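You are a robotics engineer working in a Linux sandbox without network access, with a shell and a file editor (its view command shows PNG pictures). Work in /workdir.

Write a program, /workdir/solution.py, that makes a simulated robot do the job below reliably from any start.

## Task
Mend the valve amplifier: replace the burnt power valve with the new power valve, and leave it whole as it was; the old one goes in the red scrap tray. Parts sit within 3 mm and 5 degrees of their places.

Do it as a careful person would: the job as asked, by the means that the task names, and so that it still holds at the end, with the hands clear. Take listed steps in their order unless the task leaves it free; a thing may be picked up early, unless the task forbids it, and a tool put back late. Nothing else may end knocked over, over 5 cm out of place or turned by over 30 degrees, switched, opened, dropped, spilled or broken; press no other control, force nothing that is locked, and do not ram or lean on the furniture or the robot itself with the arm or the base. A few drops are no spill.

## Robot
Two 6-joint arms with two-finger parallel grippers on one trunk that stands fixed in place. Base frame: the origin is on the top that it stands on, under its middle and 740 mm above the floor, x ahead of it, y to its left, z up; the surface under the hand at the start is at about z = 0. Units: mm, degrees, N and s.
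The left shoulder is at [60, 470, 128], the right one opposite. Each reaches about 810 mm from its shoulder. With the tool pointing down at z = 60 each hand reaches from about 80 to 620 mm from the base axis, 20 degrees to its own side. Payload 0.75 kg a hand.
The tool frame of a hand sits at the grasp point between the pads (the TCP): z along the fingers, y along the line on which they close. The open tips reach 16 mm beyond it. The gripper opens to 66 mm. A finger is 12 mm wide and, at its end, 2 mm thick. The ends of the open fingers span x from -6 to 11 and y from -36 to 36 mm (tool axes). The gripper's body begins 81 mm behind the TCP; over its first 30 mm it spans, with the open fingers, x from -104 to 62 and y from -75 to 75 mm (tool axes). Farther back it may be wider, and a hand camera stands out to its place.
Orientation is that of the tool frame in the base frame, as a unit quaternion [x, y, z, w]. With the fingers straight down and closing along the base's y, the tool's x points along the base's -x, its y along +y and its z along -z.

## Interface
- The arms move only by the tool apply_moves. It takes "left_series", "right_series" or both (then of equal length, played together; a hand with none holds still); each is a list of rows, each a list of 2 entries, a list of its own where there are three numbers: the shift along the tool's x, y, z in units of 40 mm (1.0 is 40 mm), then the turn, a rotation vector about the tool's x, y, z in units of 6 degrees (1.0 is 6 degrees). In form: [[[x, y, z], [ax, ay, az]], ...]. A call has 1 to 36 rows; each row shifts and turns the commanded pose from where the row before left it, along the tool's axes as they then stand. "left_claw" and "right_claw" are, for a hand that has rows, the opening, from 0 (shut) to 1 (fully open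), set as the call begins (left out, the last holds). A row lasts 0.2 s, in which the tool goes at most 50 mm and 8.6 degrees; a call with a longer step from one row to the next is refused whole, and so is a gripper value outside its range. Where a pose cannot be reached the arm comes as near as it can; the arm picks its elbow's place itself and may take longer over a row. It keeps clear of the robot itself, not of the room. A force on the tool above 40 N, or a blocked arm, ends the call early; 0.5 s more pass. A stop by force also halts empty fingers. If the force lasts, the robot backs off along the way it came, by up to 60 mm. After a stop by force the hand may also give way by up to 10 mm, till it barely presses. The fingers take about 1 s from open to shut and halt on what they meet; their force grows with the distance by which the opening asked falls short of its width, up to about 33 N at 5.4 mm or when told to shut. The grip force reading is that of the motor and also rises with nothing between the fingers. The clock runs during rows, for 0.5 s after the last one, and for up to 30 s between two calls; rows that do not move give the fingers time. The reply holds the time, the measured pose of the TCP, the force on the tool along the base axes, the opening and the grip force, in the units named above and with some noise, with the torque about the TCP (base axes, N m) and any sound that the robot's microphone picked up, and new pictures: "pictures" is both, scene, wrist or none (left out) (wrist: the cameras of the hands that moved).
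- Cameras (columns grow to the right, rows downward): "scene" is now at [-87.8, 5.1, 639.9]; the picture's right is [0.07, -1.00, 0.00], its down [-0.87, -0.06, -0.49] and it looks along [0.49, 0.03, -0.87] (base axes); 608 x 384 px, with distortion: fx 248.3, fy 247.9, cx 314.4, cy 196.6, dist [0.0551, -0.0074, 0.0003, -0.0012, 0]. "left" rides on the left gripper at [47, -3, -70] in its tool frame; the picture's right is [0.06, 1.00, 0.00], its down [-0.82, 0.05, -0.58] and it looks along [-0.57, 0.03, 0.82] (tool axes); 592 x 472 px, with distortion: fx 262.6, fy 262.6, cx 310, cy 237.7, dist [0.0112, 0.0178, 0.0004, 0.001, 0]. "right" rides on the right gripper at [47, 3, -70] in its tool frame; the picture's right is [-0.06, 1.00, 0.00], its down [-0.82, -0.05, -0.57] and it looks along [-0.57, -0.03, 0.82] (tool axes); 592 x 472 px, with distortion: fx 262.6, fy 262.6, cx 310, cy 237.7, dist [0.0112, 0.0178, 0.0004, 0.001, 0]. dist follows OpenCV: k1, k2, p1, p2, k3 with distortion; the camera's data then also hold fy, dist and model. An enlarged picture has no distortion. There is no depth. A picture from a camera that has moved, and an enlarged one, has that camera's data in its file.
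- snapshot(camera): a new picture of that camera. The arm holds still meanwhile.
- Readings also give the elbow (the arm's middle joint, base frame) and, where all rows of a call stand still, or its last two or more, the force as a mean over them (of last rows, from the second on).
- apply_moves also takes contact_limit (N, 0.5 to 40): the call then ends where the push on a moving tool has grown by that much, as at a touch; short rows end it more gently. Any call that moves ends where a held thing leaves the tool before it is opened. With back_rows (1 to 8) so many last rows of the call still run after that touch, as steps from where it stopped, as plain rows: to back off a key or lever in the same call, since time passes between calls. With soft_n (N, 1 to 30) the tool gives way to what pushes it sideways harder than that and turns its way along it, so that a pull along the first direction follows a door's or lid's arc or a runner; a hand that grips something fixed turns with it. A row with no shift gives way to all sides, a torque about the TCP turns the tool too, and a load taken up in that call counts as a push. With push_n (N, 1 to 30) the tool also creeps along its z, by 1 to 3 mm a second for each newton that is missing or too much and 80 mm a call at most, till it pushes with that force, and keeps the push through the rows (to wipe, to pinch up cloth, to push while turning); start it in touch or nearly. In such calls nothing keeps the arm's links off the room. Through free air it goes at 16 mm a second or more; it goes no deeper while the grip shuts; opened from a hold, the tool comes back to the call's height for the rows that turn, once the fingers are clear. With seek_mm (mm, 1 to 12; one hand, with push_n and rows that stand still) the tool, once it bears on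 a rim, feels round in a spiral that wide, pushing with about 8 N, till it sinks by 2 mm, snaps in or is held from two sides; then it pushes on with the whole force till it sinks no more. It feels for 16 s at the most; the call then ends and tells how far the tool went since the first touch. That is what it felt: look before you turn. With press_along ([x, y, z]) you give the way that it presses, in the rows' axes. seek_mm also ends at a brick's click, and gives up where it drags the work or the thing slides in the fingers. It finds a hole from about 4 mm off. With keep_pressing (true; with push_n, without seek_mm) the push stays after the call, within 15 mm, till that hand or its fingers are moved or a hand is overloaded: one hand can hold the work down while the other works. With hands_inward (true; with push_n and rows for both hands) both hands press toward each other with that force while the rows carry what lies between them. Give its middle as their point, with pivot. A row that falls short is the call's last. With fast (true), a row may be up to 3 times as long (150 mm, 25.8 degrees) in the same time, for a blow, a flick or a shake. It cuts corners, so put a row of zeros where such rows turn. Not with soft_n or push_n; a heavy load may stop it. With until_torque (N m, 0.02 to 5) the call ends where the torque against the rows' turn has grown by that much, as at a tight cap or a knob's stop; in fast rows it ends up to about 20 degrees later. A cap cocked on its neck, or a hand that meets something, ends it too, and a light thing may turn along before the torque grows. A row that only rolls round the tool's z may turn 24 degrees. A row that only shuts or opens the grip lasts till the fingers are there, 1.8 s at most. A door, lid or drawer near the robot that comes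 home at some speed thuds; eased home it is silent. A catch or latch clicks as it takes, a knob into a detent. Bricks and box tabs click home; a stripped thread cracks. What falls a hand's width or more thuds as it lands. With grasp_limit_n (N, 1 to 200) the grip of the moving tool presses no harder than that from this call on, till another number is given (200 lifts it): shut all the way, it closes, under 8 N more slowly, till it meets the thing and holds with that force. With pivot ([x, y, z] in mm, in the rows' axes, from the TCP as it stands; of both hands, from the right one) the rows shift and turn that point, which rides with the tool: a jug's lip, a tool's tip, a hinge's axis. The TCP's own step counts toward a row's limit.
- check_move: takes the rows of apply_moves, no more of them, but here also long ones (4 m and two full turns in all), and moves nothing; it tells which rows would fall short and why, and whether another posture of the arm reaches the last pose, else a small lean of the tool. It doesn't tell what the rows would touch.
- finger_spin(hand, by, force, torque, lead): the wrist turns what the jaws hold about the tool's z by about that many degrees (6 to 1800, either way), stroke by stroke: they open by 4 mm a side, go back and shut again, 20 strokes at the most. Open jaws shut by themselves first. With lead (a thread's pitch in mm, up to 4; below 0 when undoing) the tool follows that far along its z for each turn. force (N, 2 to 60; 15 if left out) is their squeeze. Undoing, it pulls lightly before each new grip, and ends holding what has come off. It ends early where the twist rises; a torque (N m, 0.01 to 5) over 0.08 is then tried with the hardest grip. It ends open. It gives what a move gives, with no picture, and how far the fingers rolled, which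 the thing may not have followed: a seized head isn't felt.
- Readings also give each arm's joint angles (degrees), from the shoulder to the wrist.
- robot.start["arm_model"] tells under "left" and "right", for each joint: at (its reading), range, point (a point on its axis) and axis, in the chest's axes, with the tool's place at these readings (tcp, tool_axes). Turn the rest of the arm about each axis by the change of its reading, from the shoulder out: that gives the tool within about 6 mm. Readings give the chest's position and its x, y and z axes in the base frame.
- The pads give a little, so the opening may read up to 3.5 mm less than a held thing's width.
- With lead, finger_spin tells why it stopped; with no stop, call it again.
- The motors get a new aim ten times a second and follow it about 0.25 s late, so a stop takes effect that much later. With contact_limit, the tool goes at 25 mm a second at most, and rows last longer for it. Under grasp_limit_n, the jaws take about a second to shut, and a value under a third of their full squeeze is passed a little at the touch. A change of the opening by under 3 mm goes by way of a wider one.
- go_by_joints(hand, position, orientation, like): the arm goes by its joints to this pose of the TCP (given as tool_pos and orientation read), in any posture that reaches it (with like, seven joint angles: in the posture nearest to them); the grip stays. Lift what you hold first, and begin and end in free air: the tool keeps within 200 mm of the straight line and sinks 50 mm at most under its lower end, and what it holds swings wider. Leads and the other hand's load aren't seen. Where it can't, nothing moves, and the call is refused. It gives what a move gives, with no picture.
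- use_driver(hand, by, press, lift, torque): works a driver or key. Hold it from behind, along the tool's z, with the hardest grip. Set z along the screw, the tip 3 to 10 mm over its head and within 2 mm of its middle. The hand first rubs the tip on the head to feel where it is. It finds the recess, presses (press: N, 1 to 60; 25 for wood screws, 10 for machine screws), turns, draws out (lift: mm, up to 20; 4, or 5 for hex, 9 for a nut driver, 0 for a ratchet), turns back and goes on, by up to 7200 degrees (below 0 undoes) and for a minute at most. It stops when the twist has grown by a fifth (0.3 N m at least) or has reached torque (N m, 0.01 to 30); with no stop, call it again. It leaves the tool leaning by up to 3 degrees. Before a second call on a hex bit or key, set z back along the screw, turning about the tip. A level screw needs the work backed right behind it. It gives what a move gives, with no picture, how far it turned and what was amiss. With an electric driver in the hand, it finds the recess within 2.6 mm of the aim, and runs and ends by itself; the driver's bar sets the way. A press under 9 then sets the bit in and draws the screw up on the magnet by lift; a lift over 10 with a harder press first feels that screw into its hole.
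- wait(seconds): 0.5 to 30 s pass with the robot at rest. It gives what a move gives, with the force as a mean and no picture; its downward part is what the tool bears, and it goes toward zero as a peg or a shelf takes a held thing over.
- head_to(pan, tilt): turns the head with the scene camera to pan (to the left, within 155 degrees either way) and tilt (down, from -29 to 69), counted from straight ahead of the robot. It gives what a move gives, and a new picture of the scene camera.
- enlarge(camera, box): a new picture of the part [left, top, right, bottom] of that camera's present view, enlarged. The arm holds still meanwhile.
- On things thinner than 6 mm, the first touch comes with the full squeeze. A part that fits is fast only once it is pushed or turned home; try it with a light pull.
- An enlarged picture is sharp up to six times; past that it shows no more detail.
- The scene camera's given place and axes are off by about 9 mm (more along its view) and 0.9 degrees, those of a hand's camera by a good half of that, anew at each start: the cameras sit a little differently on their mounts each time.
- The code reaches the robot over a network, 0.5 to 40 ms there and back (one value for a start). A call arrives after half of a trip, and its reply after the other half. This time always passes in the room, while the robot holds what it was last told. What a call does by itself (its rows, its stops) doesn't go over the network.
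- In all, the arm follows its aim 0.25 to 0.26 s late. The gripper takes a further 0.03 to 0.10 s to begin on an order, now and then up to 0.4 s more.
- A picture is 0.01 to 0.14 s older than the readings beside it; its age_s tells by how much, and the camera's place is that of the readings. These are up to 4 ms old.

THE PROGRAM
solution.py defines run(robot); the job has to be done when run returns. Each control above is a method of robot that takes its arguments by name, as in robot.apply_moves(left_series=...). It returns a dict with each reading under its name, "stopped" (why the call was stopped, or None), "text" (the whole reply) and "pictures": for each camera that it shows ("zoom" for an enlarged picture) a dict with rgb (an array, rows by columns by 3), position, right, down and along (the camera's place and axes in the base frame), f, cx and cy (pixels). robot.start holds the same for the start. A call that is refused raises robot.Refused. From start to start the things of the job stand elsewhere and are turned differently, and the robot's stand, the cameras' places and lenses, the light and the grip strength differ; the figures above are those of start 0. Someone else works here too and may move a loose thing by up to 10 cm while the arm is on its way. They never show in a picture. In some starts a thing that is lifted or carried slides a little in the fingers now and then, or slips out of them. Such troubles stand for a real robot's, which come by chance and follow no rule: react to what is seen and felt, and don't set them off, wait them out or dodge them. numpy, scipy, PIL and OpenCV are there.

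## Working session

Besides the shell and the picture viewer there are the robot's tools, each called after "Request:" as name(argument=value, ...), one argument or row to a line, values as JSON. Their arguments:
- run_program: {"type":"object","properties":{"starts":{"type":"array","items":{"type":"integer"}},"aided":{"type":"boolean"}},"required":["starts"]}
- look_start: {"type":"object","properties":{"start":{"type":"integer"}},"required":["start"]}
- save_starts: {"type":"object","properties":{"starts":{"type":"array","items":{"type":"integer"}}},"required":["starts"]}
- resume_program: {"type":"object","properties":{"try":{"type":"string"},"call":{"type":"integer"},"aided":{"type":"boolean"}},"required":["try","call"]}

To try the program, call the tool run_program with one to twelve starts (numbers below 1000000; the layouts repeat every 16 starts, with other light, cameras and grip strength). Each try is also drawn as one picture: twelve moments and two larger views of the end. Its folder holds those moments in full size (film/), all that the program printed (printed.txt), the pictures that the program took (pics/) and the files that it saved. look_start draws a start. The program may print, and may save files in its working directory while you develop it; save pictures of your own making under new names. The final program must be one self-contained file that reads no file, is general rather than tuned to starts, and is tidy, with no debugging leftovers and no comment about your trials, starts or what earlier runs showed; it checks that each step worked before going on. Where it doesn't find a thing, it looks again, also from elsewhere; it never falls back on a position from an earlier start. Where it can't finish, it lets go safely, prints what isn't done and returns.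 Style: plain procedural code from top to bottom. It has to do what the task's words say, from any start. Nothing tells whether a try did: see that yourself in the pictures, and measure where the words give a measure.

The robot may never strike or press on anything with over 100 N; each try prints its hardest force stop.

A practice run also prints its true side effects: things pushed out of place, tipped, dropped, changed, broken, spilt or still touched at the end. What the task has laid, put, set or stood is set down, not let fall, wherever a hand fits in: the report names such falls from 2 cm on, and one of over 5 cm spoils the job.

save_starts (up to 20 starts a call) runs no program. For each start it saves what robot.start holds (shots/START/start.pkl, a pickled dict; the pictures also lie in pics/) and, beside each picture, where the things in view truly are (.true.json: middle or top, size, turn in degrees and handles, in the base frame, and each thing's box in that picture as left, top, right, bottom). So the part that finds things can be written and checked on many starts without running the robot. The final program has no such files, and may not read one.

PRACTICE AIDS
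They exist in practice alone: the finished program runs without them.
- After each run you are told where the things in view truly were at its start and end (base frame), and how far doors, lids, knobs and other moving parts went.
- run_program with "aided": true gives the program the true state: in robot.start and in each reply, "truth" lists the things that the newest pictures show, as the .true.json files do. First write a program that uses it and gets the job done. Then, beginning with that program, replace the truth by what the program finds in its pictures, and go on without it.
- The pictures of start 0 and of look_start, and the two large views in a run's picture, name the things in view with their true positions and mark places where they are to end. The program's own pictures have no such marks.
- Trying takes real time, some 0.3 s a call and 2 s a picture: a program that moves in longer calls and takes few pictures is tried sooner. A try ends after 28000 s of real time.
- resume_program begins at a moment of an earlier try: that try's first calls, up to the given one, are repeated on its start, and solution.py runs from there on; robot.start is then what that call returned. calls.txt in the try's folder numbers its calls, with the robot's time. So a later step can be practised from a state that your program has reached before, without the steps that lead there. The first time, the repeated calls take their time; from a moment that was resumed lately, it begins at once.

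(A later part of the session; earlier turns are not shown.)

```bash
cd /workdir && cat hnd.py
```

```text
# ---------------------------------------------------------------- handling things

PAD = frame((2.5, 0, 10))  # where the pads bear on a thing, in the tool's axes


def grasp(height, azimuth, lean):
    """A pose of the tool in a thing's axes: the camera toward the azimuth, the wrist leaning that way too."""
    return frame((0, 0, height)) @ turned(azimuth, lean, 180) @ inv(PAD)


def jaws(name, tool):
    """How thick a thing is where that grasp takes it, and how far to open for it."""
    if 'valve' in name:
        return 27, 48
    return (11.5, 22) if abs(tool[1, 1]) > 0.7 else (43, 62)


def headroom(name, pose):
    """How far over this pose a thing is free to go sideways."""
    if 'valve' in name:
        return 55 if stands(pose) else 40
    return 105 if pose[2, 3] > 45 else 40


def hand_with(world, name):
    return next((hand for hand in world['hands'] if hand['load'] == name), None)


def nearest_hands(world, *poses):
    return sorted(world['hands'], key=lambda hand: sum(norm(hand['shoulder'] - pose[:3, 3]) for pose in poses))


def seat_of(world, name):
    return world['poses']['amplifier'] @ SEATS[name]


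def first_goal(world, hand, name, tool, goals, room):
    """The first of these poses of a thing at which, and over which, the hand can hold it by that grasp."""
    skin = skin_of(finger_solids(jaws(name, tool)[1]) + GRIPPER)
    for goal in goals:
        stops = [goal @ tool, raised(goal @ tool, headroom(name, goal))]
        if reaches(world, hand, stops, skin[skin[:, 2] < 0], [name], room):
            return goal
    return None


def choose(world, name, options, goals):
    """A hand, and the first (pose, grasp) option by which it can bring the thing to one of the goals."""
    hands = nearest_hands(world, options[0][0], goals[0])
    for hand, room, (pose, tool) in itertools.product(hands, (12, 5), options):
        if all(first_goal(world, hand, name, tool, stops, room) is not None for stops in ([pose], goals)):
            note('choose', hand['side'], room, [i for i, o in enumerate(options) if o[0] is pose and o[1] is tool])  #DEV
            world['poses'][name] = pose
            return hand, tool
    raise RuntimeError(f'no hand can reach the {name}')


def check_place(robot, world, hand, name):
    """Measures a resting thing with the hand's camera, and returns that view."""
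    view, pose, others = take_bearings(robot, world, hand), world['poses'][name], bodies(world, [name], hand)
    spread = resting_spread(name, pose, (6, 2), (0.5, 4))
    pose, match, _ = search([(view, SHAPES[name], others)], [pose], shifts(12, 1.5), spread, 3)
    note('check', name, match, gap(world['poses'][name], pose), tru(name))  #DEV
    if match[0] < 0.45:
        raise RuntimeError(f'the {name} is no longer where it was')
    world['poses'][name] = pose
    return view


def check_hold(robot, world, hand):
    """Measures how the load sits in the fingers, with the hand's camera and the scene camera. Tells if it showed."""
    name = hand['load']
    near = take_bearings(robot, world, hand)
    pose = pose_of(world, name)
    far = scene_view(robot, world, around(SHAPES[name], pose, 20))
    far['play'] = 0.5 + norm(gap(pose, seat_of(world, name))[:2]) / 30
    sightings = [(far, SHAPES[name], bodies(world, [name])), (near, SHAPES[name], bodies(world, [name], hand))]
    spread = (3, 3, 3, 3, 3, 0.01 if 'valve' in name else 3)
    kept, slid = fit(sightings, pose, spread), search(sightings, [pose], slides(tool_pose(hand)), spread, 3)
    pose, match, _ = slid if slid[1].sum() > kept[1].sum() + 0.15 else kept
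    note('hold', name, match, round(kept[1].sum() - slid[1].sum(), 2), gap(hand['hold'], inv(tool_pose(hand)) @ pose), pose[:3, 3], np.degrees(np.arccos(pose[2, 2])), tru(name))  #DEV
    if match.sum() < 0.8:
        return False
    if name == 'new valve' and world['stripe']:
        pose = by_its_stripe(world, pose, sightings, CLEAR_STRIPE)
    hand['hold'] = inv(tool_pose(hand)) @ pose
    return True


def take_hold(robot, world, name, options, goals):
    """Shuts the fingers on a thing, looking at it again on the way down. Returns the hand."""
    hand, tool = choose(world, name, options, goals)
    (thickness, opening), hover = jaws(name, tool), min(55, headroom(name, world['poses'][name]))
    park(robot, world, but=hand)
    grip(robot, hand, opening)
    travel(robot, world, hand, raised(world['poses'][name] @ tool, hover))
    for height in (hover - 12, 0):
        check_place(robot, world, hand, name)
        settle(robot, hand, raised(world['poses'][name] @ tool, height))
    grip(robot, hand, 0)
    note('width', hand['width'], tru(name))  #DEV
    if abs(hand['width'] - thickness) > 4:
        grip(robot, hand, max(opening, min(66, hand['width'] + 10)))
        raise RuntimeError(f'the fingers missed the {name}')
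    hand.update({'load': name, 'load width': hand['width'], 'hold': inv(tool_pose(hand)) @ world['poses'][name]})
    return hand


def pick(robot, world, name, options, goals):
    """Takes hold of a thing and lifts it straight up. Returns the hand."""
    hand = take_hold(robot, world, name, options, goals)
    start = tool_pose(hand)
    glide(robot, hand, raised(start, 25), 4, touching=True)
    if gap(start, tool_pose(hand))[2] < 12:
        let_go(robot, world, hand)
        raise RuntimeError(f'the {name} does not come free')
    glide(robot, hand, raised(start, headroom(name, world['poses'][name])))
    return hand


def carry(robot, world, hand, goals):
    """Brings the load over the first goal that the hand can reach, and returns that goal."""
    name = hand['load']
    for room in (10, 2):
        goal = first_goal(world, hand, name, inv(hand['hold']), goals, room)
        if goal is not None:
            travel(robot, world, hand, raised(goal, headroom(name, goal)) @ inv(hand['hold']))
            return goal
    raise RuntimeError(f'the {name} cannot be brought to its place as it is held')


def lower(robot, hand, goal, height, step=3):
    """Lowers the load toward that height over its goal. Returns the height it came to, and whether it snapped in."""
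    reply = glide(robot, hand, raised(goal, height) @ inv(hand['hold']), step, touching=True)
    note('lower', height, gap(goal, tool_pose(hand) @ hand['hold']), reply[hand['side'] + '_contact_force'][2])  #DEV
    return gap(goal, tool_pose(hand) @ hand['hold'])[2], 'snap' in reply['text']


def let_go(robot, world, hand):
    """Stops pressing, opens the fingers and lifts them clear."""
    name = hand['load']
    follow(robot, hand, [hand['angles']], touching=True)
    world['poses'][name], hand['load'] = pose_of(world, name), None
    grip(robot, hand, jaws(name, hand['hold'])[1])
    rise_clear(robot, world, hand)


def set_down(robot, world, hand, goal):
    """Lowers the load until what is under it bears it, and lets go."""
    lower(robot, hand, goal, 10, 6)
    for height in (-4, -8, -12):
        if lower(robot, hand, goal, height, 2)[0] > height + 3:
            break
    let_go(robot, world, hand)


def line_up(robot, world, hand, goal, height):
    """Holds the load at that height right over its goal, by the cameras."""
    for _ in range(3):
        settle(robot, hand, raised(goal, height) @ inv(hand['hold']))
        if not check_hold(robot, world, hand):
            raise RuntimeError(f"the {hand['load']} cannot be made out in the fingers")
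        miss = gap(goal, pose_of(world, hand['load']))
        if norm(miss[3:]) > 25:
            raise RuntimeError(f"the {hand['load']} has turned in the fingers")
        if norm(miss[:2]) < 1.3 and norm(miss[3:]) < 1.5:
            break


def plug_in(robot, world, hand, depth):
    """Lowers the load into its seat of that depth, pushes until it snaps home, lets go and looks at it."""
    name = hand['load']
    seat = seat_of(world, name)
    for _ in range(5):
        line_up(robot, world, hand, seat, depth + 5)
        for push in (0, 6, 12, 17):
            height, home = lower(robot, hand, seat, -push)
            if home:
                let_go(robot, world, hand)
                if not is_seated(robot, world, name):
                    raise RuntimeError(f'the {name} does not sit in its place')
                return
            if height > depth - 5:
                break
        glide(robot, hand, raised(tool_pose(hand), depth + 8 - height), 4)
    raise RuntimeError(f'the {name} does not go into its seat')


def is_seated(robot, world, name):
    """Whether the scene camera shows a part in its place on the amplifier."""
    park(robot, world)
    seat, others = seat_of(world, name), bodies(world, [name])
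    view = scene_view(robot, world, around(SHAPES[name], seat, 15))
    lifts, spread = np.array([frame((0, 0, z)) for z in range(0, 16, 2)]), resting_spread(name, seat, (1, 6), (2, 3))
    pose, match, _ = search([(view, SHAPES[name], others)], [seat], lifts, spread, 2)
    miss = gap(seat, pose)
    note('seated', name, match, miss, tru(name))  #DEV
    if match[0] > 0.55:
        world['poses'][name] = pose
    return match[0] > 0.55 and norm(miss[:3]) < 3 and norm(miss[3:]) < 4
```

```bash
cd /workdir && cat vis.py vis2.py
```

```text
import itertools
import cv2
import numpy as np
from scipy.linalg import block_diag
from scipy.ndimage import maximum_filter1d, uniform_filter1d
from scipy.spatial import ConvexHull
from scipy.spatial.transform import Rotation


# ---------------------------------------------------------------- poses

def frame(position=(0, 0, 0), turn=(0, 0, 0)):
    """A 4 x 4 pose from a position (mm) and a rotation vector (degrees) or matrix."""
    pose = np.eye(4)
    pose[:3, 3] = position
    pose[:3, :3] = turn if np.ndim(turn) == 2 else cv2.Rodrigues(np.radians(turn))[0]
    return pose


def gap(a, b):
    """Shift (mm) and turn (degrees) from pose a to pose b, in their common axes."""
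    turn = Rotation.from_matrix(b[:3, :3] @ a[:3, :3].T).as_rotvec(degrees=True)
    return np.r_[b[:3, 3] - a[:3, 3], turn]


def nudged(pose, step):
    """The pose shifted, and turned about its own origin, by a step as gap() gives it."""
    return frame(pose[:3, 3] + step[:3], frame(turn=step[3:])[:3, :3] @ pose[:3, :3])


def raised(pose, height):
    return frame((0, 0, height)) @ pose


def turned(z=0, y=0, x=0):
    """A turn about z, then about the new y, then about the new x."""
    return frame(turn=(0, 0, z)) @ frame(turn=(0, y, 0)) @ frame(turn=(x, 0, 0))


def stands(pose):
    return pose[2, 2] > 0.7


def heading(vector):
    return np.degrees(np.arctan2(vector[1], vector[0]))


def wrapped(degrees):
    return (degrees + 180) % 360 - 180


def carried(pose, points):
    return np.asarray(points, float) @ pose[:3, :3].T + pose[:3, 3]


def unit(v):
    v = np.asarray(v, float)
    return v / np.maximum(norm(v, axis=-1, keepdims=True), 1e-9)


inv, norm = np.linalg.inv, np.linalg.norm

# ---------------------------------------------------------------- shapes

BLACK, GREY, CREAM, WHITE = (45, 43, 40), (150, 148, 138), (225, 215, 180), (205, 200, 190)
RED, SCARLET, BROWN, WOOD, MIRROR = (150, 35, 30), (255, 85, 75), (100, 65, 35), (175, 125, 60), (75, 72, 66)


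def solid(points, colour, traced=True):
    """A convex solid. Without a colour it only hides things; untraced, its outline is not used."""
    points = np.array(points, float)
    hull = ConvexHull(points)
    faces = hull.equations
    edges = [(corners[k - 1], corners[k - 2], i, j)
             for i, corners in enumerate(hull.simplices) for k, j in enumerate(hull.neighbors[i])
             if j > i and faces[i, :3] @ faces[j, :3] < 0.99999]
    triangles = points[hull.simplices]
    areas = np.cumsum(norm(np.cross(triangles[:, 1] - triangles[:, 0], triangles[:, 2] - triangles[:, 0]), axis=1) / 2)
    triangles = triangles[np.searchsorted(areas, np.arange(0, areas[-1], 60))]
    skin = np.einsum('nk,nkc->nc', np.random.default_rng(0).dirichlet([0.4] * 3, len(triangles)), triangles)
    middle = (points.min(0) + points.max(0)) / 2
    return dict(points=points, skin=np.vstack([skin, points[::len(points) // 20 + 1]]), faces=faces,
                planes=np.unique(faces.round(6), axis=0), edges=np.array(edges),
                colour=np.array(colour or (np.nan,) * 3, float), traced=traced and colour is not None,
                middle=middle, radius=norm(points - middle, axis=1).max())


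def block(xs, ys, zs, colour, rounding=0, traced=True):
    points = []
    for sides in itertools.product((0, 1), repeat=3):
        corner = np.array([sorted(span)[side] for span, side in zip((xs, ys, zs), sides)], float)
        outward = 2 * np.array(sides) - 1
        ways = [w for w in itertools.product((0, 0.414, 1), repeat=3) if max(w) == 1 and min(w) != 0.414]
        points += [corner + outward * rounding * (unit(w) - 1) for w in ways] if rounding else [corner]
    return solid(points, colour, traced)


def lathe(profile, colour, at=(0, 0, 0), traced=True):
    """A solid of revolution about z from (radius, height) pairs."""
    angles = np.radians(np.arange(0, 360, 10))
    return solid([np.add(at, (r * np.cos(a), r * np.sin(a), z)) for r, z in profile for a in angles], colour, traced)


def placed(solids, pose):
    return [dict(solid(carried(pose, part['points']), None), colour=part['colour'], traced=part['traced'])
            for part in solids]


def masked(solids):
    return [dict(part, colour=np.full(3, np.nan), traced=False) for part in solids]


# ---------------------------------------------------------------- fitting shapes to pictures

def camera_pose(picture):
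    axes = np.c_[picture['right'], picture['down'], picture['along']]
    return frame(picture['position'], Rotation.from_matrix(axes).as_matrix())


def view_of(picture, pose):
    """A picture with the pose that its camera is taken to have, and the pixels by which it may be off."""
    return dict(rgb=picture['rgb'].astype(np.float32), pose=pose, dist=np.array(picture.get('dist', [0.0] * 5)),
                f=np.array([picture['f'], picture.get('fy', picture['f'])]), c=np.array([picture['cx'], picture['cy']]),
                play=0.01)


def pixels(view, points):
    local = (np.asarray(points, float) - view['pose'][:3, 3]) @ view['pose'][:3, :3]
    x, y = np.moveaxis(np.clip(local[..., :2] / np.maximum(local[..., 2:], 1), -2, 2), -1, 0)
    k1, k2, p1, p2, k3 = view['dist']
    r = x * x + y * y
    grow = 1 + r * (k1 + r * (k2 + r * k3))
    bent = [x * grow + 2 * p1 * x * y + p2 * (r + 2 * x * x), y * grow + p1 * (r + 2 * y * y) + 2 * p2 * x * y]
    return np.stack(bent, -1) * view['f'] + view['c']


def in_picture(view, spots, margin=3):
    return ((spots > margin) & (spots < np.array(view['rgb'].shape[1::-1]) - 1 - margin)).all(-1)


def sample(image, spots):
    """Image values at an array of pixel places."""
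    grid = np.float32(spots).reshape(-1, spots.shape[-2], 2)
    values = cv2.remap(image, grid, None, cv2.INTER_LINEAR, borderMode=cv2.BORDER_REPLICATE)
    return values.reshape(spots.shape[:-1] + image.shape[2:])


def cast(bodies, eye, ways):
    """Distance and colour of what each ray meets first; bodies are (solids, pose) pairs."""
    depth, colour = np.full(len(ways), np.inf), np.tile(np.array(GREY, float), (len(ways), 1))
    for solids, pose in bodies:
        start, local = carried(inv(pose), eye), ways @ pose[:3, :3]
        for part in solids:
            toward = part['middle'] - start
            near = np.flatnonzero(toward @ toward - (local @ toward) ** 2 < part['radius'] ** 2)
            slope = local[near] @ part['planes'][:, :3].T + 1e-12
            reach = -(part['planes'][:, :3] @ start + part['planes'][:, 3]) / slope
            enter, leave = np.where(slope < 0, reach, 0).max(1), np.where(slope > 0, reach, np.inf).min(1)
            hit = (enter < leave) & (enter < depth[near])
            depth[near[hit]], colour[near[hit]] = enter[hit], part['colour']
    return depth, colour


def outline(view, solids, pose, others=(), spacing=5):
    """Points on the visible outline (body axes), the outward normals in the picture and the colour steps there."""
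    eye = view['pose'][:3, 3]
    start = carried(inv(pose), eye)
    points, normals, colours, tags = [], [], [], []
    for index, part in enumerate(solids):
        if not part['traced']:
            continue
        facing = part['faces'][:, :3] @ start + part['faces'][:, 3] > 0
        rim = part['edges'][facing[part['edges'][:, 2]] != facing[part['edges'][:, 3]]]
        a, b = part['points'][rim[:, 0]], part['points'][rim[:, 1]]
        lengths = norm(unit(a - start) - unit(b - start), axis=1) * view['f'][0] + 1e-9
        along = np.arange(spacing / 2, lengths.sum(), spacing)
        edge = np.searchsorted(np.cumsum(lengths), along)
        share = (np.cumsum(lengths)[edge] - along) / lengths[edge]
        outward = unit(np.cross(a - start, b - start))
        outward *= np.sign(outward @ (start - part['points'].mean(0)))[:, None]
        points.append(a[edge] + (b - a)[edge] * share[:, None])
        normals.append(outward[edge])
        colours.append(np.tile(part['colour'], (len(edge), 1)))
        tags.append(np.c_[np.full(len(edge), index), rim[edge, :2], share])  #DEV
    points, normals, colours = np.vstack(points), np.vstack(normals) @ pose[:3, :3].T, np.vstack(colours)
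    keep = in_picture(view, pixels(view, carried(pose, points)))
    points, normals, colours = points[keep], normals[keep], colours[keep]
    tags = np.vstack(tags)[keep]  #DEV
    sight = carried(pose, points) - eye
    distance = norm(sight, axis=1)
    pixel = normals * distance[:, None] / view['f'][0]
    depth, behind = cast([(solids, pose), *others], eye, unit(np.vstack([sight + k * pixel for k in (-2, 0.3, 2)])))
    depth, behind = depth.reshape(3, -1), behind.reshape(3, -1, 3)
    step = behind[1] - colours
    keep = (depth[1] > distance - 1.5) & (norm(step, axis=1) > 60)
    keep &= (norm(behind[0] - colours, axis=1) < 1) & (norm(behind[2] - behind[1], axis=1) < 60)
    across = unit(pixels(view, eye + sight + np.cross(unit(sight), pixel)) - pixels(view, eye + sight))
    outline.tags = tags[keep]  #DEV
    return points[keep], np.c_[across[:, 1], -across[:, 0]][keep], unit(step[keep])


def find_edges(view, spots, normals, steps, reach):
    """For each spot: how far along its normal the matching edge lies (pixels), and how clear it is (0 to 1)."""
    offsets = np.arange(-reach - 1.5, reach + 1.6, 0.5)
    lines = spots[:, None] + normals[:, None] * offsets[:, None]
    sideways = (normals[:, ::-1] * (1, -1))[:, None]
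    profile = sum(sample(view['rgb'], lines + k * sideways) for k in (-1.2, 0, 1.2)) / 3
    rise = np.einsum('nkc,nc->nk', profile[:, 4:] - profile[:, :-4], steps)
    clear = np.clip(rise / (0.4 * profile[:, 2:-2].mean(2) + 10), 0, 1)[:, 1:-1]
    clear *= (rise[:, 1:-1] >= rise[:, :-2]) & (rise[:, 1:-1] > rise[:, 2:]) & (clear > 0.2)
    offsets = offsets[3:-3]
    best = np.argmax(clear / (1 + (offsets / reach) ** 2), 1)
    rows = np.arange(len(best))
    before, at, after = (rise[rows, best + k] for k in range(3))
    fine = np.clip((after - before) / np.maximum(2 * at - before - after, 1e-6), -1, 1) / 4
    return offsets[best] + fine, clear[rows, best]


def fit(sightings, pose, spread, reaches=(10, 7, 5, 3, 2, 2)):
    """Moves a body until its outline lies on the edges of all sightings (view, solids, other bodies).

    spread is how far it may move (mm along and degrees about its own axes); each view may shift by its play.
    Returns the pose, the share of the outline that matches in each view, and the pose's covariance."""
    expected, axes, drifts = pose, np.kron(np.eye(2), pose[:3, :3]), np.zeros((len(sightings), 2))
    stiffness = block_diag(axes / np.square(spread) @ axes.T, *[np.eye(2) / s[0]['play'] ** 2 for s in sightings])
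    for reach in reaches:
        slopes, offsets, clarity = [], [], []
        for (view, solids, others), drift, column in zip(sightings, drifts, np.eye(len(sightings))):
            view = dict(view, c=view['c'] + drift)
            points, normals, steps = outline(view, solids, pose, others)
            spots = pixels(view, carried(pose, points))
            moved = [pixels(view, carried(nudged(pose, d), points)) for d in np.eye(6) * 0.01]
            slopes.append(np.c_[((moved - spots) * normals).sum(2).T / 0.01, np.kron(column, normals)])
            found = find_edges(view, spots, normals, steps, reach) if len(points) else np.zeros((2, 0))
            offsets.append(found[0])
            clarity.append(found[1])
        a, b, step = np.vstack(slopes), np.hstack(offsets), np.zeros(len(stiffness))
        for width in reach * np.array([1, 0.7, 0.5, 0.3, 0.25]):
            weighted = a.T * 0.2 * np.hstack(clarity) / (1 + ((b - a @ step) / width) ** 2) ** 2
            covariance = inv(weighted @ a + stiffness)
            step = covariance @ (weighted @ b + stiffness @ np.r_[gap(pose, expected), -drifts.ravel()])
        pose, drifts = nudged(pose, step[:6]), drifts + step[6:].reshape(-1, 2)
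    match = [np.sum((abs(b - a @ step) < 1.2) & (c > 0)) / max(len(b), 25) for a, b, c in zip(slopes, offsets, clarity)]
    return pose, np.array(match), covariance[:6, :6]


def edge_map(view, blur):
    """Gradients of the blurred logarithmic picture: rows by columns by colour, along x and along y."""
    soft = cv2.GaussianBlur(np.log(view['rgb'] + 20), (0, 0), blur)
    return [np.gradient(soft, axis=axis) * blur for axis in (1, 0)]


def rate(view, edges, solids, pose, changes, others=(), count=120):
    """How well the outline lies on edges after each of many changes (4 x 4, base axes) of the pose."""
    points, normals, steps = outline(view, solids, pose, others, 3)
    if len(points) < 8:
        return np.zeros(len(changes))
    some = slice(None, None, len(points) // count + 1)
    spots = pixels(view, carried(pose, points[some]) @ changes[:, :3, :3].transpose(0, 2, 1) + changes[:, None, :3, 3])
    rise = sum((sample(edges[k], spots) * steps[some]).sum(2) * normals[some, k] for k in (0, 1))
    return (np.tanh(5 * rise) * in_picture(view, spots)).mean(1)


def search(sightings, guesses, changes, spread, blur, tries=4):
    """Tries every change of every guessed pose, fits the most promising ones and returns the best fit."""
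    rating = 0
    for view, solids, others in sightings:
        edges = edge_map(view, np.hypot(blur, 0.7 * view['play']))
        rating = rating + np.array([rate(view, edges, solids, guess, changes, others) for guess in guesses])
    corners = np.vstack([part['points'][::9] for part in solids])
    tried, fits = [], []
    for index in np.argsort(-rating, axis=None)[:400]:
        pose = changes[index % len(changes)] @ guesses[index // len(changes)]
        spots = pixels(view, carried(pose, corners))
        if len(fits) < tries and all(np.median(norm(spots - old, axis=1)) > 2.5 * blur for old in tried):
            tried.append(spots)
            fits.append(fit(sightings, pose, spread, (3 * blur, 2 * blur, blur + 1, 3, 2, 2)))
    return max(fits, key=lambda result: result[1].sum())


def shifts(extent, step):
    ticks = np.arange(-extent, extent + 0.01, step)
    return np.array([frame((x, y, 0), np.eye(3)) for x in ticks for y in ticks])


def slides(tool):
    """The ways in which a thing may have slid between the pads."""
    pads = tool @ frame((0, 0, 8))
    steps = itertools.product(np.arange(-9, 10, 1.5), np.arange(-9, 22, 3), np.arange(-18, 19, 2))
    return pads @ np.array([frame((x, 0, z), (0, turn, 0)) for x, z, turn in steps]) @ inv(pads)


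def swings(view, extent):
    """Turns about a camera, for when it does not look quite where it is taken to."""
    ticks = np.arange(-extent, extent + 0.01, 0.75)
    turns = Rotation.from_rotvec(list(itertools.product(ticks, ticks, ticks[::3])), degrees=True).as_matrix()
    return view['pose'] @ np.array([frame(turn=turn) for turn in turns]) @ inv(view['pose'])
```

```bash
cd /workdir && cat parts.py stripe.py arm.py
```

```text
# ---------------------------------------------------------------- the things, each in its own axes (mm)

def cage_solids():
    parts = [block((-94, 94), (-6, 6), (92, 93.6), BLACK), block((-22, 22), (-6, 6), (93.6, 112), CREAM, 3.4)]
    for s in (-1, 1):
        parts.append(block((92.8 * s, 95 * s), (-28, 28), (0, 93.6), BLACK))
        parts.append(block((-94, 94), (14.5 * s, 17.5 * s), (92, 93.6), BLACK))
        parts += [block((-94, 94), (25.5 * s, 28 * s), zs, BLACK) for zs in ((0, 7.3), (86.6, 93.6))]
        parts += [block((x - 1.2, x + 1.2), (25.7 * s, 28 * s), (3, 90), BLACK)
                  for x in (-75, -45, -30, -15, 15, 30, 45, 75)]
    return parts


def valve_solids(height, base, glass, dome):
    """From the tip of the spigot up; the white stripe faces -y."""
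    cap = [(14 * np.cos(a), height - 14.5 * (1 - np.sin(a))) for a in np.radians([0, 15, 30, 45, 60, 75, 88])]
    return [lathe([(15.95, 14.1), (15.95, 33.2), (15, 34.2)], base), lathe([(14, 34.2), cap[0]], glass),
            lathe(cap, dome), lathe([(4.5, 0), (10, 3), (10, 14)], None)]


def amplifier_solids():
    parts = [block((-150, 150), (-85, 85), (0, 62), GREY, traced=False),
             block((-146.5, 146.5), (-85.3, -85), (10.7, 56.7), CREAM),
             block((-134.9, -55.3), (28.8, 57.1), (62, 133.6), BLACK),
             block((-126.6, -63.5), (11.2, 74.7), (68, 127.6), BLACK, 8.4),
             block((74.3, 135.7), (31.5, 54.3), (62, 116.5), BLACK),
             block((80.7, 129.4), (17.2, 68.6), (67.6, 110.8), BLACK, 8.4),
             lathe([(18, 62), (18, 128)], None, (8, 42, 0))]
    parts += [block((84 * s, 93 * s), (-71, -19), (62, 72), None) for s in (-1, 1)]
    parts += [solid([(x + dx, y, z) for dx, y in ((0, -62), (3.9, -69.9), (-3.9, -69.9)) for z in (62, 62.2)], WHITE)
              for x in (-60, 0, 60)]
    parts.append(lathe([(15, 62), (15, 66)], CREAM, (0, -45.1, 0)))
    parts += [lathe([(1.6, 66), (1.6, 66.1)], BLACK, (8.74 * np.cos(a), 8.74 * np.sin(a) - 45.1, 0))
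              for a in np.radians(np.arange(22.5, 360, 45))]
    parts += placed(valve_solids(78.8, RED, None, MIRROR), frame((-60, -45.1, 52)))
    return parts + placed(valve_solids(87, BROWN, None, MIRROR), frame((60, -45.1, 52)))


def tray_solids():
    corners = [(np.array([64.5 * np.sign(np.cos(a)), 49.5 * np.sign(np.sin(a))]), np.array([np.cos(a), np.sin(a)]))
               for a in np.radians([quarter + k for quarter in range(0, 360, 90) for k in (0.1, 45, 89.9)])]
    ribs = [[(*middle + r * outward, z) for r, z in ((8, 0), (10.7, 30), (8, 30), (5, 0))] for middle, outward in corners]
    return [solid(ribs[k - 1] + ribs[k], SCARLET) for k in range(12)] + [block((-68, 68), (-53, 53), (0, 4), SCARLET, traced=False)]


def finger_solids(width):
    tip = [(-2, -0.5, 16), (7.8, -0.5, 16), (-2, 1.1, 16), (7.8, 1.1, 16),
           (-18, 4, -26), (15.9, 4, -26), (-18, 18, -26), (15.9, 20.3, -26)]
    root = [(x, y, z) for xs, ys, z in [((-19, 20), (2, 22), -25), ((-30, 31), (4, 28), -45), ((-24, 24), (5, 28), -76)]
            for x in xs for y in ys]
    return [solid([(x, s * (y + width / 2), z) for x, y, z in points], colour)
            for s in (-1, 1) for points, colour in ((tip, BLACK), (root, None))]


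def trunk_solids():
    mast = solid([(x - 0.25 * z, y, z) for x in (-18, 30) for y in (-22, 22) for z in (0, 480)], None)
    feet = [lathe([(110, 0), (110, 40), (65, 130), (50, 170)], None, (60, y, 0)) for y in (-470, 470)]
    return [lathe([(54, 0), (54, 27)], None), block((-33, 33), (-33, 33), (0, 90), None, 8), mast, *feet]


SHAPES = {'trunk': trunk_solids(), 'amplifier': amplifier_solids(), 'cage': cage_solids(), 'tray': tray_solids(),
          'burnt valve': valve_solids(95.9, BLACK, BROWN, BROWN), 'new valve': valve_solids(95, BLACK, None, MIRROR),
          'holder': [block((-45, 45), (-40, 40), (0, 23), WOOD), lathe([(11.3, 23), (11.3, 23.1)], BROWN)]}
GRIPPER = [block(xs, (-half, half), zs, None) for xs, half, zs in [
    ((-24, 24), 77, (-100, -74)), ((20, 64), 11, (-95, -72)), ((-42, 32), 28, (-135, -86)),
    ((-116, -40), 25, (-140, -97)), ((-30, 30), 30, (-225, -135))]]
LINK = [block((-35, 35), (-35, 35), (-20, 310), None)]
SEATS = {'amplifier': frame(), 'cage': frame((0, -45, 62)), 'burnt valve': frame((0, -45.1, 52)),
         'new valve': frame((0, -45.1, 52))}
AS_FOUND = ('amplifier', 'cage', 'burnt valve')
WHOLE = [part for name in AS_FOUND for part in placed(SHAPES[name], SEATS[name])]

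CLEAR_STRIPE = 3.3


def stripe_turn(view, pose, others):
    """How far the valve is turned from this pose by its white stripe (degrees), and how clearly the stripe shows."""
    turns = np.arange(0, 360, 0.5)
    ring = np.c_[np.sin(np.radians(turns)), -np.cos(np.radians(turns)), 0 * turns]
    levels = [(16.2, z) for z in (17, 20, 23, 26, 29, 32)] + [(15.5, 34.0)] * 2
    points = carried(pose, [ring * r + (0, 0, z) for r, z in levels])
    sight = (points - view['pose'][:3, 3]).reshape(-1, 3)
    depth = cast([(SHAPES['new valve'], pose), *others], view['pose'][:3, 3], unit(sight))[0]
    spots = pixels(view, points)
    shown = (depth > norm(sight, axis=1) - 0.1).reshape(len(levels), -1) & in_picture(view, spots)
    light = uniform_filter1d(sample(view['rgb'], spots).min(2), 7, mode='wrap')
    shown &= np.roll(shown, 18, 1) & np.roll(shown, -18, 1)
    beside = np.maximum(np.roll(light, 18, 1), np.roll(light, -18, 1))
    ridge = (np.clip((light - beside) / (light + 10), 0, 1) * shown).sum(0)
    near = (np.argmax(ridge) + np.arange(-20, 21)) % len(turns)
    profile = (light[:, near] * shown[:, near[20], None]).sum(0)
    profile = np.clip((profile - profile.min()) / (np.ptp(profile) + 1e-6), 0.3, 0.7) - 0.3
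    turn = turns[near[20]] + profile @ np.arange(-10, 10.1, 0.5) / (profile.sum() + 1e-6)
    return wrapped(turn), ridge.max()


def by_its_stripe(world, pose, sightings, least):
    """The new valve's pose turned as its stripe tells, if that shows at least so clearly."""
    turn, clarity = max((stripe_turn(view, pose, others) for view, _, others in sightings), key=lambda seen: seen[1])
    note('stripe', *[np.array(stripe_turn(view, pose, others)) for view, _, others in sightings])  #DEV
    if clarity < least:
        return pose
    world['stripe'] = clarity
    return pose @ turned(turn)


# ---------------------------------------------------------------- the arm's geometry

JOINTS = [0, 1, 3, 4, 5, 6]
LOWEST, HIGHEST = np.array([-165, -90, 30, -160, 20, -165]), np.array([165, 66, 160, 160, 121, 165])
FAULT_SPREAD = np.array([1.2, 0.8, 0.8, 3, 3, 3,  # offsets of the joints (degrees)
                         14, 14, 3,  # shift of the arm's foot (mm)
                         1.5, 0.5, 1.5, 0.3, 0.3, 0.3])  # shift and turn of the camera on the hand


def kinematics(hand, angles):
    """Tool pose as the motors tell it, its change for a degree of each joint, and the joints' places."""
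    model, pose, axes, points = hand['model'], frame(hand['chest']), [], []
    for joint, angle in zip(JOINTS, angles):
        axis, point = unit(model['axis'][joint]), np.array(model['point'][joint])
        axes.append(pose[:3, :3] @ axis)
        points.append(carried(pose, point))
        pose = pose @ frame(point, axis * (angle - model['at'][joint])) @ frame(-point, np.eye(3))
    pose = pose @ hand['first tool']
    return pose, np.c_[np.radians(np.cross(axes, pose[:3, 3] - points)), axes].T, np.array(points)


def refined(hand, angles, pose, damping=0.01):
    now, slopes, _ = kinematics(hand, angles)
    return angles + np.linalg.solve(slopes.T @ slopes + damping * np.eye(6), slopes.T @ gap(now, pose))


def tool_pose(hand, angles=None, fault=None):
    """Where the tool truly is."""
    fault = hand['fault'] if fault is None else fault
    return frame(fault[6:9]) @ kinematics(hand, (hand['angles'] if angles is None else angles) + fault[:6])[0]


def eye_pose(hand, angles, fault):
    return tool_pose(hand, angles, fault) @ nudged(hand['mount'], fault[9:])


def posture(hand, pose):
    """The joint readings at which the tool truly has this pose; the elbow comes out straight if it is too far."""
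    model, pose = hand['model'], frame(-hand['fault'][6:9]) @ pose
    shoulder, elbow, wrist = np.array(model['point'])[[1, 3, 5]]
    upper, fore = norm(elbow - shoulder), norm(wrist - elbow)
    x, y, z = (np.array([wrist, carried(pose @ inv(hand['first tool']), wrist) - hand['chest']]) - shoulder).T
    bend = np.arccos(np.clip((x * x + y * y + z * z - upper ** 2 - fore ** 2) / (2 * upper * fore), -1, 1))
    rise = np.arctan2(z, np.hypot(x, y)) + np.arctan2(fore * np.sin(bend), upper + fore * np.cos(bend))
    change = np.diff(np.degrees([model['axis'][0][2] * np.arctan2(y, x), -rise, bend]))[:, 0]
    angles = np.r_[np.array(model['at'])[JOINTS[:3]] + change, 0, 0, 0]
    straight, slopes, _ = kinematics(hand, angles)
    signs = np.sign((slopes[3:, 3:] * straight[:3, [2, 1, 2]]).sum(0))
    turn = straight[:3, :3].T @ pose[:3, :3]
    angles[3:] = (signs[0] * heading(signs[1] * turn[:, 2]), np.degrees(np.arccos(np.clip(turn[2, 2], -1, 1))),
                  signs[2] * heading(signs[1] * turn[2, :2] * (-1, 1)))
    return (refined(hand, angles, pose) if bend[1] > 0.1 else angles) - hand['fault'][:6]


def in_range(angles, slack=0):
    return bool(np.all((angles > LOWEST - slack) & (angles < HIGHEST + slack)))


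# ---------------------------------------------------------------- what stands where

def pose_of(world, name):
    for hand in world['hands']:
        if hand['load'] == name:
            return tool_pose(hand) @ hand['hold']
    return world['poses'][name]


def bodies(world, but=(), eye=None):
    """Everything that may show in a picture of that hand's camera, or else of the scene camera."""
    found = [(SHAPES[name], pose_of(world, name)) for name in world['poses'] if name not in but]
    for hand in world['hands']:
        found.append((masked(hand['fingers']) + ([] if hand is eye else GRIPPER), tool_pose(hand)))
        _, slopes, points = kinematics(hand, hand['angles'] + hand['fault'][:6])
        for a, b in points[[[1, 2], [2, 4]]] + hand['fault'][6:9]:
            found.append((LINK, frame(a, np.c_[np.cross(slopes[3:, 2], unit(b - a)), slopes[3:, 2], unit(b - a)])))
    return found


def clearance(world, hand, angles, skin, but=()):
    """How near (mm, 40 at most) the forearm and these points of the tool come to the table and all that stands on it."""
    joints = kinematics(hand, angles + hand['fault'][:6])[2] + hand['fault'][6:9]
    forearm = np.linspace(joints[2], joints[4], 12)[:, None] + 35 * np.r_[np.eye(3), -np.eye(3)]
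    points = np.vstack([carried(tool_pose(hand, angles), skin), *forearm])
    least = min(40, points[:, 2].min())
    for name in world['poses'].keys() - set(but):
        local = carried(inv(world['poses'][name]), points)
        for part in SHAPES[name]:
            near = local[np.square(local - part['middle']).sum(1) < (part['radius'] + max(least, 0)) ** 2]
            if len(near):
                least = min(least, (near @ part['planes'][:, :3].T + part['planes'][:, 3]).max(1).min())
    return least


def skin_of(solids):
    return np.vstack([part['skin'] for part in solids])


def laden_skin(hand):
    load = [carried(hand['hold'], skin_of(SHAPES[hand['load']]))] if hand['load'] else []
    return np.vstack([skin_of(hand['fingers'] + GRIPPER), *load])


def reaches(world, hand, poses, skin, but=(), room=6):
    """Whether the tool can go through these poses in one posture of the arm, with room around it."""
    path = []
    for pose in poses:
        path.append(posture(hand, pose))
        if not in_range(path[-1]) or abs(path[-1] - path[0]).max() > 70:
            return False
    return all(clearance(world, hand, angles, skin, but) > room for angles in path)


# ---------------------------------------------------------------- moving

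FRICTION = np.array([0.32, 0.72, 0.42, 0.08, 0.12, 0.2])  # half the dead band of each joint, degrees
SAG = 0.15  # degrees that a joint hangs back for each mm by which a degree of it lifts the tool


def take_reading(hand, reply, lost=False):
    side = hand['side']
    read = frame(reply[side + '_tool_pos'], Rotation.from_quat(reply[side + '_orientation']).as_matrix())
    hand['angles'] = refined(hand, np.array(reply[side + '_joint angles'])[JOINTS], read, 4)
    hand['width'] = reply[side + '_gripper_width']
    hand['fingers'] = finger_solids(hand['width'])
    if lost:
        hand['command'] = held_up(hand, hand['angles'])


def has_lost_load(hand):
    return hand['load'] and hand['width'] < hand['load width'] - 5


def held_up(hand, angles):
    return angles + SAG * kinematics(hand, angles)[1][2]


def between(a, b, mm, degrees):
    step = gap(a, b)
    count = int(np.ceil(max(norm(step[:3]) / mm, norm(step[3:]) / degrees, 1e-6)))
    return [nudged(a, step * k / count) for k in range(1, count + 1)]


def send(robot, hand, commands, **options):
    """Plays commanded joint angles as rows. Returns the last reply, with the text of all."""
    last, rows, text = kinematics(hand, hand['command'])[0], [], ''
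    for angles in commands:
        for pose in between(last, kinematics(hand, angles)[0], 40, 8):
            step = gap(np.eye(4), inv(last) @ pose)
            rows.append([(step[:3] / 40).tolist(), (step[3:] / 6).tolist()])
            last = pose
    hand['command'] = commands[-1]
    for first in range(0, len(rows), 36):
        reply = robot.apply_moves(**{hand['side'] + '_series': rows[first:first + 36]}, **options)
        text += reply['text']
        short = reply['stopped'] or ('out of reach' in text and 'out of reach')
        take_reading(hand, reply, lost=bool(short))
        if has_lost_load(hand):
            raise RuntimeError(f"the {hand['load']} slipped out of the fingers")
        if short:
            raise RuntimeError(f"the {hand['side']} arm stopped short ({short})")
    return dict(reply, text=text)


def follow(robot, hand, path, touching=False):
    """Goes through joint angles, leading each joint by its friction and letting go of that lead at the end."""
    lead, commands = np.zeros(6), []
    for before, angles in zip([hand['angles'], *path], path):
        lead = np.clip(lead + 10 * (angles - before), -FRICTION, FRICTION)
        commands.append(held_up(hand, angles) + lead)
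    reply = send(robot, hand, commands + commands[-1:] * 3 + [commands[-1] - lead])
    if not touching:
        hand['command'] = hand['command'] + 0.5 * np.clip(hand['angles'] - path[-1], -1, 1)
    return reply


def glide(robot, hand, pose, step=10, touching=False):
    """Takes the tool straight to a pose."""
    path = [posture(hand, stop) for stop in between(tool_pose(hand), pose, step, 4)]
    if not in_range(path[-1], slack=6) or abs(np.diff([hand['angles'], *path], axis=0)).max() > 30:
        raise RuntimeError(f"the {hand['side']} arm cannot reach its goal")
    return follow(robot, hand, path, touching)


def settle(robot, hand, pose):
    """Glides to a pose in free air and corrects until the tool is close to it."""
    for _ in range(5):
        glide(robot, hand, pose)
        miss = gap(pose, tool_pose(hand))
        if norm(miss[:2]) < 0.9 and abs(miss[2]) < 1.5:
            break
    note('settle', _, miss)  #DEV


def travel(robot, world, hand, pose):
    """Takes the tool to a pose by the joints, lifting the arm at the shoulder over whatever is in the way."""
    goal, shoulder = posture(hand, pose), np.eye(6)[1]
    if not in_range(goal, slack=6):
        raise RuntimeError(f"the {hand['side']} arm cannot reach its goal")
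    skin = laden_skin(hand)
    path = np.linspace(hand['angles'], goal, int((abs(goal - hand['angles']) / (3, 3, 4, 6, 6, 6)).max()) + 2)
    lifts = [next((lift for lift in range(0, 44, 2)
                   if clearance(world, hand, angles - lift * shoulder, skin, [hand['load']]) > 20), None)
             for angles in path]
    if None in lifts:
        raise RuntimeError(f"the {hand['side']} arm has no free way")
    lifts = maximum_filter1d(lifts, 5)
    lifts = np.minimum(np.maximum.accumulate(lifts), np.maximum.accumulate(lifts[::-1])[::-1])
    follow(robot, hand, [*(path - np.outer(lifts, shoulder)), goal])
    note('travel', hand['side'], pose[:3, 3], goal.round(), lifts[[0, len(lifts) // 2, -1]], gap(pose, tool_pose(hand))[:3])  #DEV


def rise_clear(robot, world, hand):
    """Lifts the tool straight up until nothing is near it or its load."""
    poses = [raised(tool_pose(hand), z) for z in range(10, 131, 10)]
    poses = [pose for pose in poses if in_range(posture(hand, pose), slack=5)]
    for pose in poses:
        if pose is poses[-1] or clearance(world, hand, posture(hand, pose), laden_skin(hand), [hand['load']]) > 15:
            glide(robot, hand, pose, 6)
            break


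def grip(robot, hand, opening):
    send(robot, hand, [hand['command']] * 5, **{hand['side'] + '_claw': opening / 66})


def park(robot, world, place=(330, 400), but=None):
    """Takes the empty hands up and aside."""
    for hand in world['hands']:
        pose = frame((place[0], np.copysign(place[1], hand['shoulder'][1]), 290), (0, 180, 0))
        if hand is not but and not hand['load'] and norm(gap(pose, tool_pose(hand))) > 40:
            travel(robot, world, hand, pose)
```

```bash
cd /workdir && cat rec.py inj.py rp.py sm.py lg.sh t9.py t5.py mk.sh; ls
```

```text
# DEV recorder
import pickle as _pk, time as _tm
class _Rec:
    def __init__(s,robot):
        s.r=robot; s.Refused=robot.Refused; s.start=robot.start; s.n=0; s.put('start',{},robot.start)
    def put(s,n,k,o):
        o=dict(o)
        if o.get('pictures'): o['pictures']={c:dict(p,rgb=cv2.imencode('.png',p['rgb'])[1]) for c,p in o['pictures'].items()}
        with open('log.pkl','ab') as f: _pk.dump((n,k,o),f)
    def __getattr__(s,n):
        def f(**k):
            o=_inject(s.r,n,k); s.n+=1; _N[0]=s.n
            if o.get('truth'): TRUTH.update({('tray' if 'tray' in t['name'] else t['name'].split()[0]):t for t in o['truth'] if 'centre' in t and 'size' in t})
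            s.put(n,k,o)
            odd=[l for l in o.get('text','').split('\n') if n not in('enlarge','snapshot') and not l.startswith(('time_s','left_','right_','chest','head pan','left joints allow','right joints allow'))]
            if odd or o.get('stopped'): note('  !',n,o.get('stopped'),odd)
            return o
        return f
_N=[0];TRUTH={}
def note(*a):
    with np.printoptions(precision=2,suppress=True,linewidth=250), open('out.txt','a') as f:
        print(_N[0],*[round(float(x),2) if isinstance(x,(float,np.floating)) else x for x in a],file=f)
def tru(k): 
    t=TRUTH.get({'amplifier':'grey','cage':'black','holder':'wooden'}.get(k,k.split()[0])); return ('T',[int(c) for c in t['centre']],int(t['yaw']),t['tilt']) if t else ''
def _hook(n):
    g=globals()[n]
    def f(robot,world,*a,**k):
        w=dict(world,overview=dict(world['overview'],rgb=np.broadcast_to(np.uint8(0),(384,608,0))),**{'bare places':world.get('bare places',[])[:30]})
        with open('states.log','ab') as o: _pk.dump((n,_N[0],w,a),o)
        return g(robot,world,*a,**k)
    globals()[n]=f
for _n in ('check_hold','check_place','is_seated','find'): _hook(_n)
_AMPS=[(237,24),(237,-30),(238,-41),(207,-16),(208,-29),(166,-5),(206,-16),(256,-116),(264,-23),(236,-8),(255,-69),(281,-34),(255,8),(273,-19),(225,-24),(277,-22)]
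_J={'todo':[],'picks':{},'arm':None}
def _inject(r,n,k):
    a=_J['arm']
    if a and n=='apply_moves' and a['side']+'_series' in k and len(k[a['side']+'_series'])>3:
        a['n']-=1
        if a['n']==0:
            _J['arm']=None; sd=a['side']; rows=k[sd+'_series'][:-4]; z=[[[0,0,0],[0,0,0]]]; m=max(1,int(len(rows)*a['f']))
            r.apply_moves(**{sd+'_series':rows[:m]})
            r.apply_moves(**{sd+'_series':(rows[m:]+z*3)[:3],sd+'_claw':a['w']})
            note('INJECTED DROP')
            return dict(r.apply_moves(**{sd+'_series':z*4,sd+'_claw':0}),stopped='left the tool')
    return getattr(r,n)(**k)
_take_hold,_choose=take_hold,choose
def take_hold(robot,world,name,*a):
    hand=_take_hold(robot,world,name,*a); _J['picks'][name]=_J['picks'].get(name,0)+1
    for t in _J['todo']:
        if t[:3]==('drop',name,_J['picks'][name]): _J['arm']=dict(side=hand['side'],n=t[3],f=t[4],w=(hand['width']+8)/66)
    return hand
def choose(world,name,*a):
    out=_choose(world,name,*a)
    for t in list(_J['todo']):
        if t[:3]==('move',name,_J['picks'].get(name,0)+1):
            _J['todo'].remove(t); world['poses'][t[3]]=nudged(world['poses'][t[3]],np.array([*t[4],0,0,0,15.])); note('INJECTED MOVE')
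    return out
_run=run
def run(robot):
    amp=[t['centre'] for t in robot.start.get('truth') or [] if t['name'].startswith('grey valve amp') and 'centre' in t]
    if amp: _J['todo']=list(INJECT.get(int(np.argmin(norm(np.array(_AMPS)-amp[0][:2],axis=1))),[]))
    return _run(_Rec(robot))
INJECT={0:[('drop','cage',1,2,1.0),('drop','burnt valve',1,2,1.0),('drop','new valve',1,2,1.0)],
        1:[('move','burnt valve',1,'tray',(50,50)),('move','new valve',1,'new valve',(-10,60)),('move','cage',2,'cage',(30,50)),('drop','cage',2,3,.5)]}
"""Replays a logged run with its own code and stores the world before each check."""
from dv import *
import importlib.util, copy, os, sys, tempfile
class Done(BaseException): pass
class Replay:
    Refused=KeyError
    def __init__(s,L,n=0): s.L=L;s.n=n;s.start=s.get(0)
    def get(s,i):
        o=dict(s.L[i][2])
        if o.get('pictures'): o['pictures']={c:pic(s.L,i,c) for c in o['pictures']}
        return o
    def __getattr__(s,name):
        def f(**k):
            s.n+=1
            if s.n>=len(s.L) or s.L[s.n][0]!=name: raise Done((s.n,name))
            return s.get(s.n)
        return f
def truth(L,i,name):
    key={'amplifier':'grey valve amp','cage':'black valve cage','holder':'wooden','tray':'red scrap'}.get(name,name.split()[0])
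    for j in range(min(i,len(L)-1),-1,-1):
        for t in L[j][2].get('truth') or []:
            if t['name'].startswith(key) and 'size' in t and 'centre' in t: return t['centre'],t['yaw'],t['tilt']
def states(run):
    d=os.path.abspath('runs/'+run);fn=d+'/states.pkl'
    if os.path.exists(d+'/states.log'):
        out=[]
        with open(d+'/states.log','rb') as f:
            while True:
                try: out.append(pickle.load(f))
                except EOFError: return out
    if not os.path.exists(fn):
        L=logs(run);cwd=os.getcwd();os.chdir(tempfile.mkdtemp())
        sp=importlib.util.spec_from_file_location('s',d+'/solution.py');m=importlib.util.module_from_spec(sp);sp.loader.exec_module(m)
        r=Replay(L);out=[];m.print=lambda *a,**k:None
        def hook(n):
            g=getattr(m,n)
            def f(robot,world,*a,**k):
                w,a2=copy.deepcopy((world,a));w['overview']['rgb']=w['overview']['rgb'].astype(np.uint8);out.append((n,r.n,w,a2));return g(robot,world,*a,**k)
            setattr(m,n,f)
        for n in ('check_hold','check_place','is_seated'): hook(n)
        try: m._run(r)
        except Done as e: print('ended',e)
        os.chdir(cwd);pickle.dump(out,open(fn,'wb'))
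    return pickle.load(open(fn,'rb'))
if __name__=='__main__':
    from multiprocessing import Pool
    Pool(2).map(states,[os.path.basename(d) for d in glob.glob('runs/'+sys.argv[1])])
import glob,re,sys,numpy as np
num=lambda s:[float(x) for x in re.findall(r'-?\d+\.?\d*(?:e-?\d+)?',s)]
for d in sorted(glob.glob('runs/'+sys.argv[1]),key=lambda d:num(d)):
    ls=open(d+'/out.txt').read().split('\n'); o=[]
    def br(l,k=0): return num(re.findall(r'\[([^\]]*)\]',l)[k])
    g=lambda key:[l for l in ls if re.match(r'\d+ '+key,l)]
    mn=lambda v:'%.2f'%min(v) if v else '-'
    o.append('mnt '+mn([np.mean(br(l)) for l in g('mount')])); o.append('amp '+mn([br(l)[0] for l in g('amp')]))
    for n in ('tray','holder','new valve','burnt valve','cage'): o.append(n[:2]+' '+','.join('%d'%(100*br(l)[0]) for l in g('close '+n)[:6]))
    o.append('chk '+mn([br(l)[0] for l in g('check')])); o.append('hold '+mn([sum(br(l)) for l in g('hold')])+'x%d'%len(g('hold')))
    o.append('slide %.0f/%.0f'%(max([np.linalg.norm(br(l,1)[:3]) for l in g('hold')]+[0]),max([np.linalg.norm(br(l,1)[3:]) for l in g('hold')]+[0])))
    o.append('seat '+mn([br(l)[0] for l in g('seated')])+' %.1f'%max([np.linalg.norm(br(l,1)[:3]) for l in g('seated')]+[0]))
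    o.append('set5 %d/%d'%(len(g('settle 4')),len(g('settle')))); o.append('snap %d'%sum('snap' in l for l in ls))
    odd=[l[:90] for l in ls if ('!' in l and not re.search(r"None \['heard: (snap|pop)'\]",l)) or 'TROUBLE' in l]
    print(d[5:].replace('_start','_'),'|'.join(o).replace('0.','.'),*odd[:int(sys.argv[2]) if len(sys.argv)>2 else 4])
#!/bin/sh
# lg.sh run from to [exclude]
awk -v a=$2 -v b=$3 '$1>=a && $1<=b' runs/$1/out.txt | grep -Ev "${4:-settle|colour}" | sed -E 's/([0-9]\.[0-9])[0-9]+/\1/g; s/\. / /g; s/-0 /0 /g' | tr -s ' ' | cut -c1-200
"""offline planner check on the 16 layouts"""
from rp import *
import lib,time; from lib import *
class R: pass
def world_of(s):
    r=R(); r.start=pickle.load(open(f'shots/{s}/start.pkl','rb'))
    T={}
    for f in glob.glob(f'shots/{s}/pics/*.true.json'):
        J=json.load(open(f)); J=J if isinstance(J,list) else J.get('things',J)
        T.update({t['name']:t for t in J if 'size' in t and 'centre' in t})
    g=lambda k: next((t for n,t in T.items() if n.startswith(k)),None)
    P=lambda t: frame((*t['centre'][:2],0),(0,0,t['yaw']))
    amp=P(g('grey valve amp'))
    w={'hands':[new_hand(r,x) for x in('left','right')],'poses':{'amplifier':amp,'burnt valve':amp@SEATS['burnt valve']}}
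    w['poses']['tray']=P(g('red scrap')) if g('red scrap') else frame((115,155,0),(0,0,-80))
    w['poses']['holder']=P(g('wooden')) if g('wooden') else frame((130,-280,0))
    n=g('new'); w['poses']['new valve']=P(n) if n['tilt']<45 else frame((*n['centre'][:2],0),(0,0,175))@ON_ITS_SIDE
    return w
if __name__=='__main__':
  for s in range(16):
    w=world_of(s); name='burnt valve'; out=[]
    lib.note=lambda *a: out.append(a[1:])
    for slope in (8,14,20):
      for lean in (30,-30,40,-40):
        goals=[raised(w['poses']['tray'],4) @ turned(turn) @ frame((-45, 0, 16 - 0.3 * slope), (0, 90 - slope, 0)) for turn in (0, 180, 30, -30, 150, -150, 60, -60, 120, -120)]
        w1=dict(w,hands=w['hands'][:1],poses=dict(w['poses']))
        try: choose(w1,name,side_grasps(w['poses'][name],(lean,)),goals,HOVER); out[-1]=out[-1][1]
        except RuntimeError: out.append('--')
      out.append('|')
    print(s,*out)
from rp import *
import lib; from lib import *
import ba,re
from ba import draw
for n in ('outline','find_edges','pixels'): setattr(ba,n,getattr(lib,n))
ims=[]
L=logs('012_start3'); w=pickle.load(open('runs/012_start3/world26.pkl','rb'))
p=pic(L,28); v=view_of(p,camera_pose(p)@w['head fault'])
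pose,m,_=fit([(v,SHAPES['tray'],bodies(w))],frame((166.3,258,0),(0,0,-111)),STANDING); print(m)
ims.append(draw(v,[(SHAPES['tray'],pose)],bodies(w),1.4))
pose,m,_=fit([(v,SHAPES['tray'],bodies(w))],pose,(15,15,10,2,2,10)); print(m,gap(frame(),pose))
ims.append(draw(v,[(SHAPES['tray'],pose)],bodies(w),1.4))
run='012_start13'; L=logs(run)
lib.note=lambda *a: print(*a)
for n,i,w,a in states(run):
    if n=='check_hold' and i+2==86:
        hand=a[0]; name=hand['load']; r=Replay(L,i)
        near = (take_bearings(r, w, hand), SHAPES[name], bodies(w, [name], hand))
        p=pic(L,i+2); far=view_of(p,camera_pose(p)@w['head fault'])
        p0=pose_of(w,name)
        ims+= [draw(near[0],[(SHAPES[name],p0)],near[2],1.2),draw(far,[(SHAPES[name],p0)],bodies(w,[name]),1.4)]
mont(ims,'v/m.png',2,0.9)
cd /workdir
cat vis.py vis2.py parts.py stripe.py arm.py cal.py hnd.py job.py rec.py inj.py > solution.py
cp solution.py lib.py
python3 -c "import lib"
arm.py
ba.py
base.py
cal.py
dv.py
e1.py
e2.py
e3.py
e4.py
e4s.py
e5.py
e6.py
e7.py
hnd.py
inj.py
job.py
kin.py
lg.sh
lib.py
m1.pkl
m1.py
m2.py
m3.py
m4.py
m5.py
m6.py
m7.py
m8.py
mk.sh
mont.py
old
parts.py
pics
rec.py
rp.py
runs
shots
sm.py
solution.py
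start0
states.log
stripe.py
t1.py
t10.py
t11.py
t2.py
t3.py
t4.py
t5.py
t6.py
t7.py
t8.py
t9.py
v
vis.py
vis2.py
```

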